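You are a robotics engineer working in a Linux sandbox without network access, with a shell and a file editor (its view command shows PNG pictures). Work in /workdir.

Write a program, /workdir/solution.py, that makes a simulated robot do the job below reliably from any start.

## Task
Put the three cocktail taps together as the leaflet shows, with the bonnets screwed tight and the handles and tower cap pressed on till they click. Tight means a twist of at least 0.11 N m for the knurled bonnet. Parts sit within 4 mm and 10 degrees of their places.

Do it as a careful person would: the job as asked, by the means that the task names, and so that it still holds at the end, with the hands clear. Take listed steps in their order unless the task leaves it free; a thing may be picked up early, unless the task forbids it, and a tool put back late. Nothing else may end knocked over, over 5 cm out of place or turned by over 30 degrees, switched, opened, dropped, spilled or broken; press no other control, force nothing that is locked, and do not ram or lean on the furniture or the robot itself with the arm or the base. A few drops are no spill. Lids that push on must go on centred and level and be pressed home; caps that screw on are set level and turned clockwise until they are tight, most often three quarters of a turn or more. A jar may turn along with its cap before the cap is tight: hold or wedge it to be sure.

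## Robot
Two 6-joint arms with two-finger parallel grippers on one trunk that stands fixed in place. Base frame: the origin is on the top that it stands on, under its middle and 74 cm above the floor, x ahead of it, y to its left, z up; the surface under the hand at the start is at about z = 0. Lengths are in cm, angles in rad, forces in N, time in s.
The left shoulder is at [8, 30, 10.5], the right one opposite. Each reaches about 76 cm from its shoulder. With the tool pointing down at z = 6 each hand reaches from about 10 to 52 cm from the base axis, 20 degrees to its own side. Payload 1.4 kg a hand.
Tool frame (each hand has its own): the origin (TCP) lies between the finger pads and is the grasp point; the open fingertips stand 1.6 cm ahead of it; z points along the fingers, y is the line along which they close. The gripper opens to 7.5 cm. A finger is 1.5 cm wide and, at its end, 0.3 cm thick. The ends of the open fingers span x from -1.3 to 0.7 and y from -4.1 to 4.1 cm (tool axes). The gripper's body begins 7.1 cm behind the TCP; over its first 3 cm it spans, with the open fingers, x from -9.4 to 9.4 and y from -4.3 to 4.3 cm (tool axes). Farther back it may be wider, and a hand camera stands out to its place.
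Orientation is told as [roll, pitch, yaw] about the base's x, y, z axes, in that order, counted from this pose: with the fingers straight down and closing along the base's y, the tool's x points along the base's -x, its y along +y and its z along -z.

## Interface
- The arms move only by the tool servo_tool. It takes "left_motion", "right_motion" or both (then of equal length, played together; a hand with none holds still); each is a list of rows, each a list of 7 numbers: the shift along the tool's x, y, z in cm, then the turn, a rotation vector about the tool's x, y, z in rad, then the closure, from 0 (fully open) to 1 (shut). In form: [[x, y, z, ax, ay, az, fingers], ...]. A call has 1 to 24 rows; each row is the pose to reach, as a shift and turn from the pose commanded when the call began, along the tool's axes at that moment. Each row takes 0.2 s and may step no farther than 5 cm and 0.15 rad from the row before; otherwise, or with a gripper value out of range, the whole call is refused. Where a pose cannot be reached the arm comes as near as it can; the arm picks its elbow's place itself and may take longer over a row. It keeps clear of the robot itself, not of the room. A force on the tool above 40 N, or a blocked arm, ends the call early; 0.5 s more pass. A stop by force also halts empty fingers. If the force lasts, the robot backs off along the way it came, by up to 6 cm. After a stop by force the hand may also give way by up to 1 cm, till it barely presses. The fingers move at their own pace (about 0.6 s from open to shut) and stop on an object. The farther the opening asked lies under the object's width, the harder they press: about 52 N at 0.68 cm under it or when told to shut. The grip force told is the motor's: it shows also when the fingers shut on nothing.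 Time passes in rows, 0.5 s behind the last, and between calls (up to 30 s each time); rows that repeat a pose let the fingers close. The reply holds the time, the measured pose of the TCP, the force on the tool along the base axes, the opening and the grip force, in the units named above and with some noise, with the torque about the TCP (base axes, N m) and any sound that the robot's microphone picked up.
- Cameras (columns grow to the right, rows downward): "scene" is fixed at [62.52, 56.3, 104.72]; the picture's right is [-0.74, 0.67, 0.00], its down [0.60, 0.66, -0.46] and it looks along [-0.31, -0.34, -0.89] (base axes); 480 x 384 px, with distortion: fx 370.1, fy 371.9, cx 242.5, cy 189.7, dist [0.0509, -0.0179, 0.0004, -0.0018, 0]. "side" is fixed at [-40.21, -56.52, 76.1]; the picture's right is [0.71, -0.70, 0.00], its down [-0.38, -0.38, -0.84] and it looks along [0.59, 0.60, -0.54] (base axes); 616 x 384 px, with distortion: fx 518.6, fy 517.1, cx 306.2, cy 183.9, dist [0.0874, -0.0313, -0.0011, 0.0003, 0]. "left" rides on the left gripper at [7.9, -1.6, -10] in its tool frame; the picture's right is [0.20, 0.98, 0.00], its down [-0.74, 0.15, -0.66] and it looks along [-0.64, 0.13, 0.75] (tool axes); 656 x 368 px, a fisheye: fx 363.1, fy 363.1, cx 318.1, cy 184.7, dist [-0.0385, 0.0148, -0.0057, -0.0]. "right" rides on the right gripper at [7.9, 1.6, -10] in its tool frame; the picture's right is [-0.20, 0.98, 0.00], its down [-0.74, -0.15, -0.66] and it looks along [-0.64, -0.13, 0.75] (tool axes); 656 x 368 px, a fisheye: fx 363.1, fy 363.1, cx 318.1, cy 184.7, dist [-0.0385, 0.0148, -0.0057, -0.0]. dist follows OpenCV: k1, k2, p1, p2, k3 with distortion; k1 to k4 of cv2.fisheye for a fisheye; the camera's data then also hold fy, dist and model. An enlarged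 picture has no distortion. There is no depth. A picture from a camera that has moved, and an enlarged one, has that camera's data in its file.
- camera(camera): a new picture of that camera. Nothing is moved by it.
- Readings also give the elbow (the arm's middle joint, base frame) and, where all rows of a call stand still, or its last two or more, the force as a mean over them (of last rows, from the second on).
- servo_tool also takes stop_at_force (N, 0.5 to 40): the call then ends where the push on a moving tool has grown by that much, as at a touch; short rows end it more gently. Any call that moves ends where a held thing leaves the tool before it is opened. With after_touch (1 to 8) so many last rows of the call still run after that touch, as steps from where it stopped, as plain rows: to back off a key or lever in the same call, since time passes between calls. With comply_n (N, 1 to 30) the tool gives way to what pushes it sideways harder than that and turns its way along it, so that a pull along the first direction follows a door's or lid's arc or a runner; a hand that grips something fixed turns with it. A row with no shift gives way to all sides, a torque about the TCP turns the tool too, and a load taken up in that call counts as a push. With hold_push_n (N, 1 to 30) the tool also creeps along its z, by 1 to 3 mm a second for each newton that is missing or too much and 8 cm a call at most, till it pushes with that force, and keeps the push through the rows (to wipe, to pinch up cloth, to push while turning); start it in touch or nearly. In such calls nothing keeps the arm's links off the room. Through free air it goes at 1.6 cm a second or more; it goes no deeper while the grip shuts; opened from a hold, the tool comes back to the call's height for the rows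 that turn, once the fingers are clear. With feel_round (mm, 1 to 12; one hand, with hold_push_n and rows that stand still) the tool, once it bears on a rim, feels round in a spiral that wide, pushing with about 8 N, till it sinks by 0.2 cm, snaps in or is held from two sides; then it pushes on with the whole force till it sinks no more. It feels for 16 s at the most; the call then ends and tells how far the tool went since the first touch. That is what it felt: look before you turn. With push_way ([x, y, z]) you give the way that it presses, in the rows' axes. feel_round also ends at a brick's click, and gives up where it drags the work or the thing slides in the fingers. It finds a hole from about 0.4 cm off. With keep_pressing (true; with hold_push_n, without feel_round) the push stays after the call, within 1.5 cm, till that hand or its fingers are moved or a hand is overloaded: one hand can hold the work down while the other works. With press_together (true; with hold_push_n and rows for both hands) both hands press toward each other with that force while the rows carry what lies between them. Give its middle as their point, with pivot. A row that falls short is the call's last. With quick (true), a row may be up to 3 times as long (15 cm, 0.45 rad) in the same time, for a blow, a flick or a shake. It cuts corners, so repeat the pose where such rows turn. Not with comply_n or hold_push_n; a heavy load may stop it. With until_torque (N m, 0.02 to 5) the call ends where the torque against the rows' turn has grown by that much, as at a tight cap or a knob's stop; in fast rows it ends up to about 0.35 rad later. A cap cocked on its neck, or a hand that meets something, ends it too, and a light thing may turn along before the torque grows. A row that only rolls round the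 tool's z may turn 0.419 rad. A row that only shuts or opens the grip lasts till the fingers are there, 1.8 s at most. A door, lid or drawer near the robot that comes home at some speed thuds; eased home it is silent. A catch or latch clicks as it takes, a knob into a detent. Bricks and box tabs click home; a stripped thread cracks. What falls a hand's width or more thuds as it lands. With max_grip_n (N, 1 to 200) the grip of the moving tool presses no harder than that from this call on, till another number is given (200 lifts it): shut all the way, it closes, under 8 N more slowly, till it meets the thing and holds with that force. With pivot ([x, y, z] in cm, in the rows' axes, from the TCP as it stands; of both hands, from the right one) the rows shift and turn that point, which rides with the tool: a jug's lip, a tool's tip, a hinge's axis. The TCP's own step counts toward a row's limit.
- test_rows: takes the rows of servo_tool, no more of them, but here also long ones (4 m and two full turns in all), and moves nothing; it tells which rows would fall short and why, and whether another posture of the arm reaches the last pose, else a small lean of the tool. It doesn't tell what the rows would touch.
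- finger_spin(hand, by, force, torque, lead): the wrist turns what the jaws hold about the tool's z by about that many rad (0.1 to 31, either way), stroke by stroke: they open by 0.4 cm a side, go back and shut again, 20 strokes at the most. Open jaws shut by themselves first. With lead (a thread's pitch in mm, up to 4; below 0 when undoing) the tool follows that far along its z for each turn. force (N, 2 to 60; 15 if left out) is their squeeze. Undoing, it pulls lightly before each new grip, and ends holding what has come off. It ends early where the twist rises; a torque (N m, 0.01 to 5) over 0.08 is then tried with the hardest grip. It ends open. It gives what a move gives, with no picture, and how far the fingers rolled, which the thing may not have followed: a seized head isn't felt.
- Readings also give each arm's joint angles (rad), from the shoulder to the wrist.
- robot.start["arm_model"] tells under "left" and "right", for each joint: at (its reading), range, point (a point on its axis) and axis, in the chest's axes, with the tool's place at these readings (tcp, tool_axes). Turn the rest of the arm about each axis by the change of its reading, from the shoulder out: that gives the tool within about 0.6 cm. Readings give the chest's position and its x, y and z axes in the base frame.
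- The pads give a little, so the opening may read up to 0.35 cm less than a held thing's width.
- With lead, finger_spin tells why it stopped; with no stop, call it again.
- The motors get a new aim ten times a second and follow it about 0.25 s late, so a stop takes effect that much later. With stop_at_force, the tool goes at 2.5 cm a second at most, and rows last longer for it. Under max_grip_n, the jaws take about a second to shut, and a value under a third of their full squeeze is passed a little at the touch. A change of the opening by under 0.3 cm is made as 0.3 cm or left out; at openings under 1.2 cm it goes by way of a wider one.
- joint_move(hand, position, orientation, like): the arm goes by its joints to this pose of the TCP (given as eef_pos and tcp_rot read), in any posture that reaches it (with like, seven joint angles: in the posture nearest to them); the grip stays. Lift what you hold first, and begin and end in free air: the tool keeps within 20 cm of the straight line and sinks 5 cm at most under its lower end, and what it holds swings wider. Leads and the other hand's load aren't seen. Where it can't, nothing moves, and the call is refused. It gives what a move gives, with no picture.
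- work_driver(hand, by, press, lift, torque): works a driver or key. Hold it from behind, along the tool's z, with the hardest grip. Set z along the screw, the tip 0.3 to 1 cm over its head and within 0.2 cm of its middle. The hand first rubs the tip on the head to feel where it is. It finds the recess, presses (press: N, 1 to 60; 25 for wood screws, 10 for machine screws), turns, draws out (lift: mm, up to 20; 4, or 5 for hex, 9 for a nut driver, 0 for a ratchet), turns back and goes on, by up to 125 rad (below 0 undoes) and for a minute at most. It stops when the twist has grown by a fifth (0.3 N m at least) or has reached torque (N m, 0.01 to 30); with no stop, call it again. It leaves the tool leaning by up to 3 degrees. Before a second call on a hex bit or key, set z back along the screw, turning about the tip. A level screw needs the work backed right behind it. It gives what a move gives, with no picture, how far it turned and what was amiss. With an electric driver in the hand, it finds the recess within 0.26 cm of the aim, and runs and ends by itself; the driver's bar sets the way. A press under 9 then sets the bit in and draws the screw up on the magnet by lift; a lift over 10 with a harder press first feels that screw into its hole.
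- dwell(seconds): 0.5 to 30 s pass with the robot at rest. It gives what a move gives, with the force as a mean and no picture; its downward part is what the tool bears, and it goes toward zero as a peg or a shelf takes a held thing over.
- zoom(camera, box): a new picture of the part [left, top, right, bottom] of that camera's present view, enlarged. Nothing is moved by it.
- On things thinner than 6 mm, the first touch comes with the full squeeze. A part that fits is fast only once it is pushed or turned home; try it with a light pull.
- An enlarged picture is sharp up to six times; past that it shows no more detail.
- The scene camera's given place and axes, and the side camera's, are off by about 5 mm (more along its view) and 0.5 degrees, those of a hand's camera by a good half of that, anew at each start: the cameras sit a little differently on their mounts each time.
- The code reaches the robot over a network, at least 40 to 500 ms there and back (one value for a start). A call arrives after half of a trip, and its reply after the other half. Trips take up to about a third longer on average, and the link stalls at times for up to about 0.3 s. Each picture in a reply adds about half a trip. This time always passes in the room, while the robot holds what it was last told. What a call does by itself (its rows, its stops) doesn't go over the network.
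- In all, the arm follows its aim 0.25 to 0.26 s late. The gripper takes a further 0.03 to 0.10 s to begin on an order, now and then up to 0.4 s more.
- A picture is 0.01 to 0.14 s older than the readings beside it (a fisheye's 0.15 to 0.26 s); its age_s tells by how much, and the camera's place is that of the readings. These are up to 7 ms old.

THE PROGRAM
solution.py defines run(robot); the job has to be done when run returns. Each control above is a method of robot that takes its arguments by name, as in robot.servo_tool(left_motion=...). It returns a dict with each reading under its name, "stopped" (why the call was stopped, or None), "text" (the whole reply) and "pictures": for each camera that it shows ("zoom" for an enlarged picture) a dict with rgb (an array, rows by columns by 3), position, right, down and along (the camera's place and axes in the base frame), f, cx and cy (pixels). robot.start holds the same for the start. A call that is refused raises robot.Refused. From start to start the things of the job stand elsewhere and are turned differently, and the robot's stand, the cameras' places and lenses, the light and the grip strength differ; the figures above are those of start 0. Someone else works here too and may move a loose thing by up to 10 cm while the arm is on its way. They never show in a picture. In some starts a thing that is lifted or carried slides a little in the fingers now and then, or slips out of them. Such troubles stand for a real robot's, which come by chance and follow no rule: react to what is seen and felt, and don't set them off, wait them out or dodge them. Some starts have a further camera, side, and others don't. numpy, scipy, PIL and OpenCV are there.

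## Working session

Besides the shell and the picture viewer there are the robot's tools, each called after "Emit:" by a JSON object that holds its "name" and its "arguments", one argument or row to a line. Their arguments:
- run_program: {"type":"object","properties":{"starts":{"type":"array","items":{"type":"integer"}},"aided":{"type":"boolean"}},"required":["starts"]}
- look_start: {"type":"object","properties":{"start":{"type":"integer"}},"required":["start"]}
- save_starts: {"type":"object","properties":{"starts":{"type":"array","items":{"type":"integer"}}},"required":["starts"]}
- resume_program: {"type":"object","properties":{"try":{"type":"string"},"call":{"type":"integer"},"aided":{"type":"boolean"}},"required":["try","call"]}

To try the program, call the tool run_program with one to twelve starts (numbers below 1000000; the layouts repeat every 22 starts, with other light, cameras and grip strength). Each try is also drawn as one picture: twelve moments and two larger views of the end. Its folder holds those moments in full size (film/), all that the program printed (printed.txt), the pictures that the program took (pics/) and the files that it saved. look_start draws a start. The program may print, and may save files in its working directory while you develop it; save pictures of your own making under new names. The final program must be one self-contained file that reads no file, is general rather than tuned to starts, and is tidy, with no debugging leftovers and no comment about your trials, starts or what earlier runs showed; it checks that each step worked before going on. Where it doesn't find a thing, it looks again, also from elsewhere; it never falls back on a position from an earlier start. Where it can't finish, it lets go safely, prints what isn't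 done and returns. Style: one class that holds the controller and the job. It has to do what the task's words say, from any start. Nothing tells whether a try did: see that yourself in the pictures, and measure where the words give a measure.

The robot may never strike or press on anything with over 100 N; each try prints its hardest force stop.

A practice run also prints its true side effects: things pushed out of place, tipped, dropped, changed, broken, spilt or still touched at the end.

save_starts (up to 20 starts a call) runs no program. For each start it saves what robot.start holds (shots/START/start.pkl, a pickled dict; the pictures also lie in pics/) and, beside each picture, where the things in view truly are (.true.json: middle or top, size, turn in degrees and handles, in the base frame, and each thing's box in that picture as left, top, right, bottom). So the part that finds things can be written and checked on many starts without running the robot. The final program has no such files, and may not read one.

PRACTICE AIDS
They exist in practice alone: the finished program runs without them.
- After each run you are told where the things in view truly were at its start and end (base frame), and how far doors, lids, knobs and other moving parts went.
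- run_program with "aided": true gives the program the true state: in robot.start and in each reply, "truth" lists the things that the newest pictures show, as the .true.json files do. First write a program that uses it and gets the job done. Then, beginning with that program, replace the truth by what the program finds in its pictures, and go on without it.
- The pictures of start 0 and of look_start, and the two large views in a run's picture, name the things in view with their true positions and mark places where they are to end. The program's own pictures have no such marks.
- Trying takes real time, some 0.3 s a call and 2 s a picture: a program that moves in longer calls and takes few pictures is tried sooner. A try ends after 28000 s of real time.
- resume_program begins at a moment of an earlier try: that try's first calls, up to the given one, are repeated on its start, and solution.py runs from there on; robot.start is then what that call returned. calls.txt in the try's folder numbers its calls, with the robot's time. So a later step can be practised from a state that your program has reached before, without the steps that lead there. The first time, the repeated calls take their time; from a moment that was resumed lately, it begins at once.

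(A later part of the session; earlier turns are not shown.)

```bash
cd /workdir; ls; wc -l src/*; cat params.json; cat build.py; cat x6.py
```

```text
a.txt
b.txt
build.py
chk1.py
cl.py
col.py
dev.py
devrun.py
e1.py
ed.py
f1.py
f2.py
f3.py
f4.py
f5.py
g1.py
g2.py
h1.py
h2.py
insp.py
k1.py
k2.py
kin.py
lg.sh
lib0.py
mk.sh
old
p1.pkl
p1.py
p2.pkl
p2.py
p2open.pkl
p2true.pkl
p3.py
p4.py
params.json
pics
q1.py
q2.py
r1.py
r2.py
r3.py
r4.py
refine.py
runs
shots
show.py
sl.pkl
sl0.py
sl1.py
solution.py
sp.py
src
st4.py
start0
study.py
study2.py
study3.py
sv.py
sv_leaflet,rack_19.pkl
sv_tray,grate,cap,bonnet,bush_20.pkl
svs.py
t1.pkl
t1.py
t2.pkl
t2.py
t3.py
t3_3.pkl
t3_6.pkl
t4.py
t5.py
t6.py
t7.py
tile.py
tl.py
tower.py
towers.pkl
view
vis.py
x1.py
x2.py
x3.py
x4.py
x5.py
x6.py
x7.py
x8.py
   255 src/a_geom.py
   307 src/b_vision.py
   229 src/c_shapes.py
   255 src/d_motion.py
   133 src/e_look.py
   191 src/e_more.py
   444 src/f_work.py
   152 src/g_job.py
  1966 total
{"t0x": 0.5417, "t0z": 1.5317999999999998, "b0x": -0.633, "b0z": 1.4764, "a0x": 0.5823999999999999, "a0y": 0.2748, "a0z": 1.6021999999999998, "a1x": 0.5969, "a1y": 0.7706, "a1z": -1.1898, "a2x": 0.6053, "a2y": 2.0352, "a2z": -4.2201, "b1x": -1.2809, "b1y": -0.0145, "b1z": 0.6727000000000001, "b2x": -4.2947, "b2y": 0.1674, "b2z": -2.7293000000000003, "sp": 7.8, "fx": -10.027, "fz": 19.4, "fro": 0.999, "fri": 0.667, "sx": -4.795, "sz": 19.999, "sw": 0.685, "sl": 1.381, "hw": 0.272, "hl": 0.916, "colz": 19.965, "cr": 2.577, "cri": 2.218, "bx0": -6.561, "bx1": -3.041, "by": 10.753, "bz0": 14.701, "bz1": 18.513, "br": 0.414, "px0": -17.2755, "px1": 3.7035, "py": 13.5372, "pz": 0.372, "wx0": -4.7223, "wx1": 2.1508, "wy": 11.5453, "wz": 0.6, "wr": 0.48, "fr": 3.4433, "footz": 1.0556, "az": 16.4, "ar": 1.1, "seatx":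 -12.1, "seata": 4.68, "seatb": 12.1867, "seatz": 1.2237, "sp0x": -12.6455, "sp1x": -13.0275, "sp0r": 0.507, "sp1r": 0.4601, "dr": 2.478, "dt": 0.3093, "dz": 4.0188, "tabw": 0.88, "tabt": 0.2, "tabb": 0.8, "tabz": 0, "rx0": 7.5, "rx1": 7.5, "ry": 10.5, "rx2": 7.5, "rx3": 7.5, "ry2": 10.5, "holdz": 2.7, "traya": 4.5, "trayb": 12, "trayc": 4.249, "trayd": 11.7839, "trayz": 0.1389, "ga": 4.05, "gb": 11.5, "gh": 1.5, "gta": 1.18, "gtb": 0.52, "gtz": 3.17, "gty": 11.0, "c0r": 2.195, "c0z": 0.8469, "c1r": 2.665, "c1z": 1.9551, "c2r": 1.775, "c2z": 2.5909, "c3z": 2.9, "l0r": 0.55, "l1r": 0.6549, "l1z": 0.1, "l2z": 1.1886, "l2r": 0.4032, "l3z": 1.5549, "l4z": 4.4844, "l3r": 0.2769, "ur": 0.935, "uz": 0.96, "ur2": 0.896, "uz0": 1.0003, "uh": 0.492, "nr": 1.427, "nz": 1.7136, "nr2": 1.088, "nz0": 0.05, "nh": 0.46, "h0r": 0.8874, "h0z": 1.5321, "h1r": 0.7447, "h2r": 0.9976, "h2z": 3.8, "h3r": 1.1841, "h3z": 4.9236, "h4r": 1.176, "h4z": 7.394, "h5r": 0.8787, "pz0": 0, "pr": 0.2599, "uH": 1.0, "gs": 10.57, "gw": 0.28, "rima": 4.49, "rimb": 11.99, "trayl": 0.18, "h5z": 7.9689, "ur3": 0.935}import sys,re,json,glob
par=json.load(open('/workdir/params.json'))
src=''.join(open(f).read() for f in sorted(glob.glob('/workdir/src/*.py')))
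src=re.sub(r'\$(\w+)',lambda m:repr(round(float(par[m.group(1)]),2)),src)
for f in sys.argv[1:]: src+='\n'+open('/workdir/'+f).read()
open('/workdir/solution.py','w').write(src); compile(src,'solution.py','exec'); print(src.count('\n'),'lines')
def experiment(d):
    if not STATE: assert d.persist(d.get_ready,3); d.checkpoint('ready')
    def go(n):
        for step in STEPS:
            step=[(k,g) for k,g in step if any(k==k2 and norm((g-g2)[:3,3])<1 for k2,g2 in d.todo)]
            for kind,goal in (d.best_order(step) if len(step)>1 else step):
                d.say('STEP',kind,goal[:3,3]); d.mount(kind,goal); d.checkpoint('done '+kind)
    d.persist(go,1); d.persist(d.stand_back,4); print('LEFT',[k for k,g in d.todo])
```

```bash
cd /workdir; cat src/a_geom.py src/b_vision.py
```

```text
"""Assembles three cocktail taps on their tower, in the order of the leaflet.

Lengths are in cm, angles in rad unless a name says otherwise. Poses are 4 x 4 matrices.
The world frame stands on the table under the tower's column: x to the tower's back,
y to its left, z up. Things are found by fitting the edges of their shapes to pictures.
"""
from itertools import permutations, product
from types import SimpleNamespace as Record

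import cv2
import numpy as np
from numpy.linalg import inv, norm
from scipy.ndimage import maximum_filter
from scipy.optimize import least_squares
from scipy.sparse import csr_matrix
from scipy.sparse.csgraph import dijkstra
from scipy.spatial import ConvexHull, KDTree
from scipy.spatial.distance import cdist
from scipy.spatial.transform import Rotation

X, Y, Z = np.eye(3)
DEG = np.pi / 180


def altered(record, **changes):
    return Record(**{**vars(record), **changes})


# ---------------------------------------------------------------- poses

def shift(x=0.0, y=0.0, z=0.0):
    M = np.eye(4)
    M[:3, 3] = x, y, z
    return M


def turn(axis, angle):
    """Turn about coordinate axis 0, 1 or 2; the angle may be an array."""
    angle = np.asarray(angle, float)
    M = np.broadcast_to(np.eye(4), angle.shape + (4, 4)).copy()
    i, j = (axis + 1) % 3, (axis + 2) % 3
    M[..., i, i] = M[..., j, j] = np.cos(angle)
    M[..., j, i] = np.sin(angle)
    M[..., i, j] = -np.sin(angle)
    return M


def twist(v):
    """Pose of a shift and a rotation vector."""
    M = shift(*v[:3])
    M[:3, :3] = cv2.Rodrigues(np.array(v[3:], float))[0]
    return M


def untwist(M):
    return np.concatenate([M[..., :3, 3], Rotation.from_matrix(M[..., :3, :3]).as_rotvec()], -1)


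def apply(M, points):
    return np.asarray(points, float) @ M[:3, :3].T + M[:3, 3]


def heading(M):
    return np.arctan2(M[1, 0], M[0, 0]) if abs(M[2, 2]) > 0.7 else np.arctan2(M[1, 2], M[0, 2])


def levelled(M, z):
    """The upright pose at height z that is nearest to M."""
    return shift(M[0, 3], M[1, 3], z) @ turn(2, heading(M))


def pointing(tilt, yaw):
    """Tool axes that point down and lean forward by tilt, facing yaw (both in degrees)."""
    return turn(2, np.multiply(yaw, DEG)) @ turn(1, np.pi - np.multiply(tilt, DEG))


def aimed(a, b):
    """A pose at point a whose z points at b."""
    d = np.subtract(b, a)
    return shift(*a) @ turn(2, np.arctan2(d[1], d[0])) @ turn(1, np.arccos(d[2] / norm(d)))


def line(A, B, step=0.5, angle=0.04):
    """Poses on the straight way from A to B, both included."""
    v = untwist(inv(A) @ B)
    n = max(1, int(np.ceil(max(norm(v[:3]) / step, norm(v[3:]) / angle))))
    return np.array([A @ twist(v * k / n) for k in range(n + 1)])


# ---------------------------------------------------------------- arm

SIDE = {"left": 1, "right": -1}
SHOULDER, UPPER_ARM, FOREARM, WRIST, TOOL = (2.0, 0.0, 10.5), 26.40, 25.22, 7.39, (4.35, 0.0, 16.67)
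LIMITS = np.array([[-2.0, -1.535, 0.1, -1.29, -1.53, -2.055], [2.0, 2.05, 2.81, 1.775, 1.53, 2.055]])
LEVERS = np.array([45.0, 45.0, 35.0, 25.0, 20.0, 14.0])     # how far each joint's turn moves the hand
STIFFNESS = np.array([200.0, 200.0, 200.0, 10.0, 10.0, 10.0])     # N m per rad that a joint lags
# An arm's flaws: shift and turn of its foot, offsets of joints two to six, sag of joints two to five per N m.
USUAL_FLAWS = np.r_[[0.0] * 11, 0.06 * DEG, 0.12 * DEG, 0.4 * DEG, 0.5 * DEG]
FLAW_SPREAD = np.r_[1.5, 1.5, 0.8, 0.015, 0.015, 0.05, [0.04] * 5, 0.05 * DEG, 0.08 * DEG, 0.2 * DEG, 0.3 * DEG]


def chain(q):
    """Frames of the six joints and the tool, in the arm's own frame, for joint angles q."""
    q = np.asarray(q)
    links = (np.eye(4), shift(*SHOULDER), shift(z=UPPER_ARM), shift(z=FOREARM), shift(z=WRIST), np.eye(4))
    frames = [np.eye(4)]
    for i, (link, axis) in enumerate(zip(links, (2, 1, 1, 1, 0, 2))):
        frames.append(frames[-1] @ link @ turn(axis, q[..., i]))
    return frames[1:] + [frames[-1] @ shift(*TOOL)]


def solve_joints(M):
    """Joint angles for tool poses in the arm's own frame; NaN where they are too far."""
    R = M[..., :3, :3]
    wrist = M[..., :3, 3] - R @ TOOL
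    swing = np.arctan2(wrist[..., 1], wrist[..., 0])
    R = turn(2, -swing)[..., :3, :3] @ R
    pitch = np.arctan2(-R[..., 0, 2], -R[..., 2, 2]) + np.pi
    r = np.hypot(wrist[..., 0], wrist[..., 1]) - SHOULDER[0] - WRIST * np.sin(pitch)
    z = wrist[..., 2] - SHOULDER[2] - WRIST * np.cos(pitch)
    c = (r * r + z * z - UPPER_ARM ** 2 - FOREARM ** 2) / (2 * UPPER_ARM * FOREARM)
    elbow = np.arccos(np.where(np.abs(c) <= 1, c, np.nan))
    lift = np.arctan2(r, z) - np.arctan2(FOREARM * np.sin(elbow), UPPER_ARM + FOREARM * np.cos(elbow))
    return np.stack([swing, lift, elbow, pitch - lift - elbow, -np.arcsin(np.clip(R[..., 1, 2], -1, 1)),
                     np.arctan2(R[..., 1, 0], R[..., 1, 1])], -1)


def spaced(path, step):
    """Postures along a path of postures, at most a step apart."""
    return np.vstack([np.linspace(a, b, 1 + int(norm((b - a) * LEVERS) / step), endpoint=False)
                      for a, b in zip(path, path[1:])] + [path[-1]])


def cheapest_way(q, toll, free):
    """The cheapest free way from the first of some postures to the second, from neighbour to neighbour."""
    lengths, others = KDTree(q * LEVERS).query(q * LEVERS, min(len(q), 24))
    costs = (lengths ** 1.2 * (toll[:, None] + toll[others])).ravel()
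    graph = csr_matrix((costs, others.ravel(), np.arange(len(q) + 1) * others.shape[1]), (len(q),) * 2)
    graph, tried = graph.maximum(graph.T), set()
    while len(tried) < len(q):
        total, onward = dijkstra(graph, indices=1, return_predecessors=True)
        if total[0] > 1e9:
            break
        way = [0]
        while way[-1] != 1:
            way.append(onward[way[-1]])
        new = set(zip(way, way[1:])) - tried
        tried |= new
        stuck = [(i, j) for i, j in new if not free(q[[i, j]])]
        if not stuck:
            return q[way]
        for i, j in stuck:
            graph[i, j] = graph[j, i] = 2e9
    return None


def near_any(q, postures):
    """Which of the postures q lie close to any of some others."""
    return (norm((q[..., None, :] - np.reshape(postures, (-1, 6))) * LEVERS, axis=-1) < 3).any(-1)


def gravity_torques(q):
    """What the links' weight asks of joints two to five (N m)."""
    F = chain(q)
    at = [f[..., :3, 3] for f in F]
    masses = ((1, (at[1] + at[2]) / 2, 1.3), (2, (at[2] + at[3]) / 2, 1.0), (3, at[4], 0.4),
              (4, (F[6] @ [-3.5, 0, -12, 1])[..., :3], 1.05))
    return np.stack([sum((F[i][..., :3, axis] * np.cross(c - at[i], -0.098 * m * Z)).sum(-1)
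                         for j, c, m in masses if j >= i)
                     for i, axis in ((1, 1), (2, 1), (3, 1), (4, 0))], -1)


def read_pose(reply, hand):
    """The tool's pose as read, in the arm's own frame."""
    M = shift(*(np.array(reply[hand + "_eef_pos"]) - [6, 30 * SIDE[hand], 0]))
    M[:3, :3] = Rotation.from_euler("xyz", reply[hand + "_tcp_rot"]).as_matrix() @ np.diag([-1.0, 1.0, -1.0])
    return M


def hand_balls(hand, width):
    """Balls (x, y, z, radius) in the tool frame that make up the gripper."""
    finger = [(x, y, z, r) for xs, y, z, r in (
        ((0.3, -0.45), 0.15, 1.4, 0.2), ((0.2, -0.5, -1.2), 0.22, 0.6, 0.3), ((0.1, -1, -2.1), 0.35, -0.7, 0.42),
        ((-0.1, -1.7, -3.3), 0.75, -2.2, 0.7), ((-0.4, -2.3, -4.4), 1.25, -3.8, 1.0),
        ((-0.6, -3.2, -6, -8.5), 1.4, -5.5, 1.2)) for x in xs]
    s = -SIDE[hand]
    return np.array([(x, k * (y + width / 2), z, r) for k in (1, -1) for x, y, z, r in finger]
                    + [(x, y, -7.4, 1.65) for x in (-8.4, -6.5, -4.5, -2.6, -0.7) for y in (-2.9, 0, 2.9)]
                    + [(-4.35, 0, z, 3.1) for z in (-10.5, -13, -15.5, -18)]
                    + [(x, s * x / 5, -12, 0.9) for x in (-0.5, 1.5, 3.5, 5.5)] + [(8.35, s * 1.6, -10.9, 1.7)])


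FINGER_BALLS = 36
LINK_BALLS = {1: [(0, 0, z, 4.0) for z in (18, 22, 26)],
              2: [(-2, 0, z, 4.5) for z in (4, 9, 14, 19)],
              3: [(0, 0, 0, 3.6), (-4.5, 0, 2.5, 3.0), (-6.0, 0, WRIST, 3.4)]}
# The robot itself keeps these balls about its hand off these capsules (end, end, radius) about its stand.
GUARD = np.vstack([np.linspace((*a, r), (*b, r), 4) * [1, k, 1, 1] for k in (1, -1) for a, b, r in (
    ((0.1, 3.8, 1.2), (0.2, 6.0, -6.2), 1.05), ((-1.4, 3.4, -1.2), (-7.7, 5.3, -6.6), 1.85))]
    + [(9.0, y, z, 1.2) for y in (-1.9, 1.9) for z in (-8.4, -11.2)])
STAND = [((6.3, 22.3, 3.3), (6.3, 37.4, 3.3), 3.5), ((6, 30, 9), (6, 30, 10.3), 5.9), ((0, 0, 0), (0, 0, 1.3), 5.6),
         ((1.1, 0, 7), (-25, 0, 66), 2.0)]


def leeway(hand, q):
    """How much nearer to its stand the robot lets a hand come from each posture."""
    tool = shift(6, 30 * SIDE[hand]) @ chain(q)[6]
    middles = GUARD[:, :3] @ np.swapaxes(tool[:, :3, :3], 1, 2) + tool[:, None, :3, 3]
    middles[..., 1] = np.abs(middles[..., 1])
    gaps = []
    for a, b, radius in STAND:
        along, off = np.subtract(b, a), middles - a
        gaps.append(norm(off - np.clip(off @ along / (along @ along), 0, 1)[..., None] * along, axis=2) - radius)
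    return (np.min(gaps, 0) - GUARD[:, 3]).min(1)


# ---------------------------------------------------------------- convex solids, as rows (normal, offset)

def block(lo, hi):
    return np.c_[np.vstack([np.eye(3), -np.eye(3)]), np.r_[hi, -np.array(lo)]]


def cone(r0, z0, r1, z1, n=12):
    t = np.arange(n) * 2 * np.pi / n
    slope = (r1 - r0) / (z1 - z0)
    sides = np.c_[np.cos(t), np.sin(t), np.tile([-slope, r0 * np.cos(np.pi / n) - slope * z0], (n, 1))]
    return np.vstack([sides / np.hypot(1, slope), [0, 0, 1, z1], [0, 0, -1, -z0]])


def moved(M, solids):
    return [np.c_[S[:, :3] @ M[:3, :3].T, S[:, 3] + S[:, :3] @ M[:3, :3].T @ M[:3, 3]] for S in solids]


def rod(a, b, r, n=10):
    return moved(aimed(a, b), [cone(r, 0, r, norm(np.subtract(b, a)), n)])[0]


def distance(points, solids):
    """How far each point is from the nearest solid, or a little less."""
    S = np.vstack(solids)
    first = np.cumsum([0] + [len(s) for s in solids[:-1]])
    return np.maximum.reduceat(points @ S[:, :3].T - S[:, 3], first, 1).min(1)


def hidden(points, eye, solids, slack=0.04):
    """Which points lie behind a solid, seen from eye."""
    if not solids:
        return np.zeros(len(points), bool)
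    S = np.vstack(solids)
    first = np.cumsum([0] + [len(s) for s in solids[:-1]])
    along = (eye - points) @ S[:, :3].T
    t = (S[:, 3] - slack - points @ S[:, :3].T) / np.where(np.abs(along) < 1e-9, 1e-9, along)
    enter = np.maximum.reduceat(np.where(along < -1e-9, t, 0), first, 1)
    leave = np.minimum.reduceat(np.where(along >= -1e-9, t, 1), first, 1)
    return (np.maximum(enter, 0) < np.minimum(leave, 1)).any(1)


# ---------------------------------------------------------------- shapes and their edges

def shape(solids=(), lines=(), soft=(), rings=(), cones=(), paint=()):
    """lines: (a, b); soft: lines that look sharp only from afar; rings: (middle, axis, r, the normals (outward,
    along) of the two faces that meet there); cones, seen by their outline: (a, b, ra, rb); paint: (colour, point)."""
    return Record(solids=list(solids), lines=list(lines), soft=list(soft), rings=list(rings), cones=list(cones),
                  paint=list(paint), disc=None)


def joined(*parts):
    """One shape of several (pose, shape)."""
    whole = shape()
    for M, s in parts:
        whole.solids += moved(M, s.solids)
        whole.lines += [apply(M, ends) for ends in s.lines]
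        whole.rings += [(apply(M, c), M[:3, :3] @ axis, *rest) for c, axis, *rest in s.rings]
        whole.cones += [(apply(M, a), apply(M, b), ra, rb) for a, b, ra, rb in s.cones]
        whole.paint += [(colour, apply(M, p)) for colour, p in s.paint]
    return whole


def lathe(profile, paint=()):
    """A shape turned about z. Its profile of (r, z) runs up the outside and in over the top."""
    profile = np.array(profile, float)
    normals = np.diff(profile, axis=0)[:, ::-1] * [1, -1]
    normals /= norm(normals, axis=1, keepdims=True)
    rising = [(a, b) for a, b in zip(profile, profile[1:]) if b[1] > a[1]]
    return shape(solids=[cone(*a, *b) for a, b in rising],
                 rings=[(Z * z, Z, r, (m, n)) for (r, z), m, n in zip(profile[1:], normals, normals[1:]) if m @ n < 0.87],
                 cones=[(Z * a[1], Z * b[1], a[0], b[0]) for a, b in rising], paint=paint)


def ring(middle, r):
    return middle, Z, r, ((0, 1), (0, 1))


def frame(x0, x1, y0, y1, z):
    corners = [(x0, y0, z), (x1, y0, z), (x1, y1, z), (x0, y1, z)]
    return list(zip(corners, corners[1:] + corners[:1]))


def walls(a, b, thickness, height):
    """The four walls of a box that reaches a and b from its middle."""
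    return [block((x, -b, 0), (x + thickness, b, height)) for x in (a - thickness, -a)] \
        + [block((-a, y, 0), (a, y + thickness, height)) for y in (b - thickness, -b)]


def rounded(lo, hi, r):
    """A block with rounded edges."""
    B = block(lo, hi)
    bevels = [np.r_[B[i, :3] + B[j, :3], B[i, 3] + B[j, 3] - 0.6 * r] * 0.5 ** 0.5
              for i in range(6) for j in range(i) if i % 3 != j % 3]
    corners = list(product(*zip(np.add(lo, r), np.subtract(hi, r))))
    return shape(solids=[np.vstack([B] + bevels)],
                 cones=[(a, b, r, r) for a, b in product(corners, corners)
                        if a < b and np.not_equal(a, b).sum() == 1])


def edges(s, eye, step):
    """Points along the shape's edges and outlines as seen from eye, and their directions."""
    lines = np.reshape(s.lines + (s.soft if norm(eye) > 45 else []), (-1, 2, 3))
    if s.cones:
        a, b, ra, rb = (np.array(v, float).reshape(len(v), -1) for v in zip(*s.cones))
        length = norm(b - a, axis=1, keepdims=True)
        d = (b - a) / length
        height = ((eye - a) * d).sum(1, keepdims=True)
        u = eye - a - height * d
        far = norm(u, axis=1, keepdims=True) + 1e-9
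        c = (ra + (rb - ra) * height / length) / far
        for k in (1, -1):
            w = (c * u + k * np.sqrt(np.maximum(1 - c * c, 0)) * np.cross(d, u)) / far
            lines = np.vstack([lines, np.stack([a + ra * w, b + rb * w], 1)[np.abs(c[:, 0]) < 0.98]])

    def spread(lengths):
        n = np.maximum(np.round(lengths / step), 1).astype(int)
        i = np.repeat(np.arange(len(n)), n)
        return i, ((np.arange(len(i)) - (np.cumsum(n) - n)[i] + 0.5) / n[i])[:, None]

    d = lines[:, 1] - lines[:, 0]
    i, t = spread(norm(d, axis=1))
    points, ways = lines[i, 0] + t * d[i], d[i]
    if s.rings:
        middle, axis, r, faces = (np.array(v, float) for v in zip(*s.rings))
        u = np.cross(axis, Y)
        u /= norm(u, axis=1, keepdims=True)
        i, t = spread(2 * np.pi * r)
        out = np.cos(2 * np.pi * t) * u[i] + np.sin(2 * np.pi * t) * np.cross(axis, u)[i]
        rim = middle[i] + r[i, None] * out
        facing = (faces[i] @ np.stack([out, axis[i]], 1) @ (eye - rim)[..., None]).max((1, 2)) > 0
        points, ways = np.vstack([points, rim[facing]]), np.vstack([ways, np.cross(axis[i], out)[facing]])
    return points, ways / norm(ways, axis=1, keepdims=True)


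def hull(s, step):
    """Points all over the shape."""
    return np.vstack([edges(s, eye, step)[0] for eye in ((50, 0, 40), (0, -50, -40))] + [c[:2] for c in s.cones])


def toppled(s, angle):
    """The pose of a shape that is tipped over by an angle and lies on the table."""
    return shift(z=-apply(turn(1, angle), hull(s, 0.2))[:, 2].min()) @ turn(1, angle)


# ---------------------------------------------------------------- pictures

def make_view(picture):
    """A pinhole picture with the camera's pose in the base frame."""
    C = shift(*picture["position"])
    C[:3, :3] = Rotation.from_matrix(np.array([picture[k] for k in ("right", "down", "along")]).T).as_matrix()
    rgb = cv2.GaussianBlur(np.ascontiguousarray(picture["rgb"]).astype(np.float32), (0, 0), 0.6)
    return Record(rgb=rgb, tone=np.sqrt(rgb + 4), f=picture["f"], middle=np.array([picture["cx"], picture["cy"]]),
                  size=np.array(rgb.shape[1::-1]), pose=C, screens=[], maps={})


def project(view, points):
    return view.middle + view.f * points[..., :2] / np.maximum(points[..., 2:], 1e-3)


def shows(view, points):
    """Which points of the world show in a view."""
    Q = apply(inv(view.pose), points)
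    uv = project(view, Q)
    ok = (Q[:, 2] > 5) & ((uv > 0) & (uv < view.size)).all(1)
    ok[ok] = ~hidden(points[ok], view.pose[:3, 3], view.screens)
    return ok


def outline(s, M, view, spacing, clip=True):
    """The shape's edge points that show in the view: in its own frame, in the camera's,
    in pixels, and their normals in the picture."""
    N = inv(view.pose) @ M
    eye = inv(N)[:3, 3]
    P, D = edges(s, eye, spacing * norm(eye) / view.f)
    Q = apply(N, P)
    uv = project(view, Q)
    ok = Q[:, 2] > 2
    if clip:
        ok &= ((uv > 3) & (uv < view.size - 4)).all(1)
    ok[ok] = ~hidden(P[ok], eye, s.solids + moved(inv(M), view.screens))
    tangent = project(view, Q[ok] + 0.01 * D[ok] @ N[:3, :3].T) - uv[ok]
    tangent /= norm(tangent, axis=1, keepdims=True) + 1e-12
    return P[ok], Q[ok], uv[ok], tangent[:, ::-1] * [1, -1]


def edge_peaks(view, uv, normal, reach):
    """Offsets along the normals at which the picture has edges, and their weights."""
    k = np.arange(-reach - 1, reach + 1.01, 0.5)
    across = uv[:, None] + k[None, :, None] * normal[:, None]
    profile = 0
    for t in range(-2, 3):
        at = (across + t * (normal[:, ::-1] * [1, -1])[:, None]).astype(np.float32)
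        profile = profile + cv2.remap(view.tone, at, None, cv2.INTER_LINEAR, borderMode=cv2.BORDER_REPLICATE) / 5
    slope = norm(profile[:, 2:] - profile[:, :-2], axis=2)
    a, b, c = slope[:, :-2], slope[:, 1:-1], slope[:, 2:]
    peak = (b > a) & (b >= c) & (b > 0.12)
    offset = k[2:-2] + 0.25 * (a - c) / np.where(peak, a - 2 * b + c, -1e9)
    return offset, np.where(peak, b * b / (b * b + 0.25), 0)


def fit(s, M, views, spread, widths=(6, 3, 1.5, 0.8), pivot=np.eye(4), expected=None):
    """Moves a shape from pose M till its edges lie on those of the pictures. spread tells how far it may
    shift and turn about the pivot, from M or from where it is expected. Gives the pose, the share of
    the edges that was found, and how firmly the pictures fix the pose (an information matrix)."""
    prior = np.diag(np.square(2.0 / np.array(spread)))
    origin = inv((M if expected is None else expected) @ pivot)
    for width in widths:
        rows = []
        for view in views:
            P, Q, uv, normal = outline(s, M, view, 5)
            if len(P):
                g = view.f / Q[:, 2:] * np.c_[normal, -(normal * Q[:, :2]).sum(1) / Q[:, 2]]
                g = g @ (inv(view.pose) @ M @ pivot)[:3, :3]
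                rows.append((np.c_[g, np.cross(apply(inv(pivot), P), g)],
                             *edge_peaks(view, uv, normal, int(3 * width + 2))))
        if sum(len(r[0]) for r in rows) < 12:
            return Record(pose=M, match=0.0, info=np.zeros((6, 6)), count=0)
        J, offset, weight = (np.vstack(v) for v in zip(*rows))
        so_far, x = untwist(origin @ M @ pivot), np.zeros(6)
        for _ in range(8):
            near = weight * np.exp(-0.5 * ((offset - (J @ x)[:, None]) / width) ** 2)
            total = near.sum(1)
            found = total / (total + 0.15)
            info = J.T @ (J * found[:, None])
            x = np.linalg.solve(info + prior * width,
                                J.T @ ((near * offset).sum(1) / (total + 0.15)) - width * prior @ so_far)
        M = M @ pivot @ twist(x) @ inv(pivot)
    return Record(pose=M, match=found.mean(), info=info / 4, count=len(found))


def edge_maps(view, radius):
    """For eight directions, how much more than usual an edge runs that way within radius of each pixel."""
    if "edges" not in view.maps:
        gx, gy = (cv2.Sobel(view.tone, -1, *d) / 8 for d in ((1, 0), (0, 1)))
        xx, xy, yy = (cv2.GaussianBlur(v.sum(2), (0, 0), 1) for v in (gx * gx, gx * gy, gy * gy))
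        across = [xx * np.cos(a) ** 2 + xy * np.sin(2 * a) + yy * np.sin(a) ** 2 for a in np.arange(8) * np.pi / 8]
        view.maps["edges"] = [np.maximum(v - 4 * (xx + yy - v), 0) / (xx + yy + 0.12) for v in across]
    if radius not in view.maps:
        disc = cv2.getStructuringElement(cv2.MORPH_ELLIPSE, (2 * radius + 1,) * 2)
        maps = np.array([cv2.GaussianBlur(cv2.dilate(m, disc), (0, 0), 0.5 * radius + 0.3)
                         for m in view.maps["edges"]])
        usual = cv2.blur(maps.mean(0), (8 * radius + 9,) * 2)
        view.maps[radius] = np.pad(maps - usual, ((0, 0), (1, 1), (1, 1))).astype(np.float16)
    return view.maps[radius]


def colour_map(view, colour):
    """How much each pixel looks like the colour, from 0 to 1."""
    if "hues" not in view.maps:
        rgb = view.rgb + 6
        light = rgb.sum(2)
        grey = np.median((rgb / light[..., None])[::4, ::4].reshape(-1, 3), 0)
        r, g, b = np.moveaxis(rgb / np.clip(grey, (0.32, 0.32, 0.26), (0.41, 0.345, 0.35)), 2, 0)
        small = cv2.resize(light / 3, None, fx=0.125, fy=0.125, interpolation=cv2.INTER_AREA)
        around = cv2.resize(cv2.medianBlur(small.clip(0, 255).astype(np.uint8), 41), light.shape[::-1]) + 1.0
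        view.maps["hues"] = (r - b) / (r + b), (r - g) / (r + g), light / 3 / around
    if colour not in view.maps:
        warm, red, bright = view.maps["hues"]

        def rise(v, lo, hi):
            return np.clip((v - lo) / (hi - lo), 0, 1)

        view.maps[colour] = np.pad({
            "brass": lambda: rise(warm, 0.12, 0.3) * rise(red, 0.24, 0.16) * rise(red, -0.04, 0.02),
            "wood": lambda: rise(warm, 0.08, 0.18) * rise(red, 0.02, 0.07) * rise(red, 0.3, 0.22),
            "red": lambda: rise(red, 0.3, 0.4),
            "orange": lambda: rise(warm, 0.3, 0.45) * rise(red, 0.1, 0.16) * rise(red, 0.4, 0.32),
            "green": lambda: rise(red, -0.12, -0.22),
            "dark": lambda: rise(bright, 0.85, 0.6) * rise(warm, 0.25, 0.15),
            "white": lambda: rise(bright, 1.15, 1.4) * rise(warm, 0.2, 0.1)}[colour](), 1)
    return view.maps[colour]


def pixels(view, points, offsets):
    """Rows and columns, in a map with a border, of camera points shifted by each of the offsets."""
    uv = project(view, points + (offsets @ view.pose[:3, :3])[:, None])
    uv = np.clip(uv + 1.5, 0, view.size + 1).astype(int)
    return uv[..., 1], uv[..., 0]


def painted(s, M, view, offsets=np.zeros((1, 3))):
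    """How well the picture has the shape's colours at pose M shifted by each of the offsets."""
    if not s.paint:
        return np.zeros(len(offsets))
    colours, P = (np.array(v) for v in zip(*s.paint))
    N = inv(view.pose) @ M
    shown = ~hidden(P, inv(N)[:3, 3], s.solids + moved(inv(M), view.screens), 0.25)
    kinds = set(colours[shown])
    return sum((colour_map(view, c)[pixels(view, apply(N, P[shown & (colours == c)]), offsets)].mean(1)
                for c in kinds), np.zeros(len(offsets))) / max(len(kinds), 1)


def scores(s, M, views, offsets, step):
    """How well the shape fits the pictures at pose M shifted by each of the offsets, which lie step apart."""
    total = np.zeros(len(offsets))
    for view in views:
        P, Q, _, normal = outline(s, M, view, 5, clip=False)
        if len(P) < 6:
            continue
        few = slice(None, None, 1 + len(P) // 200)
        radius = int(2 ** np.clip(np.round(np.log2(0.5 * step * view.f / norm(Q.mean(0)))), 0, 4))
        way = np.round(np.arctan2(normal[few, 1], normal[few, 0]) / (np.pi / 8)).astype(int) % 8
        total += edge_maps(view, radius)[(way, *pixels(view, Q[few], offsets))].mean(1, dtype=np.float32)
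        total += 0.3 * painted(s, M, view, offsets)
    return total


def square(half, step):
    steps = np.arange(-round(half / step), round(half / step) + 1) * step
    return np.array([(x, y, 0.0) for x in steps for y in steps])


def search(s, poses, views, offsets, step, count=1, apart=3.0, allowed=None):
    """The best places of a shape, shifted from any of the poses by any of the offsets: (score, place, pose)."""
    table = np.array([scores(s, M, views, offsets, step) for M in poses])
    places = np.array([M[:3, 3] + offsets for M in poses])
    if allowed:
        table[~allowed(places.reshape(-1, 3)).reshape(table.shape)] = -9
    found = []
    while len(found) < count and table.max() > -9:
        i, j = np.unravel_index(table.argmax(), table.shape)
        found.append((table[i, j], shift(*offsets[j]) @ poses[i], poses[i]))
        table[norm(places - places[i, j], axis=2) < apart] = -9
    return found


def track(s, poses, view, reach, spread, pivot, level=False, roll=0):
    """Fits a shape that lies within reach of one of the poses, the likeliest first, shifted level or across the view.
    A shape that is mostly a disc fits however that is turned, so it is tried rolled by up to so many degrees."""
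    ray = (poses[0] @ pivot)[:3, 3] - view.pose[:3, 3]
    scale = view.f / norm(ray)
    step = max(reach / 14, 3 / scale)
    offsets = square(reach, step)
    if not level:
        across = np.cross(ray, view.pose[:3, 0])
        offsets = offsets[:, :2] @ [v / norm(v) for v in (across, np.cross(ray, across))]
    starts = search(s, poses, [view], offsets, step, 3, 2.5 * step) + [(0, pose, pose) for pose in poses[:4]]
    widths = np.geomspace(0.9 * step * scale, 0.9, 6)
    seen = max((fit(s, M, [view], spread, widths, pivot, pose) for _, M, pose in starts), key=lambda seen: seen.match)
    if s.disc is not None and roll:
        seen = max((fit(s, seen.pose @ s.disc @ turn(2, a * DEG) @ inv(s.disc), [view], [0.15] * 3 + [0.02, 0.03, 0.05],
                        np.geomspace(0.06 * scale + 1, 0.9, 4), s.disc) for a in range(-roll, roll + 1, 4)),
                   key=lambda seen: (seen.match - 0.45) * seen.count)
    seen.paint = painted(s, seen.pose, view)[0]
    seen.share = seen.count / max(len(outline(s, seen.pose, altered(view, screens=[]), 5, clip=False)[0]), 1)
    return seen
```

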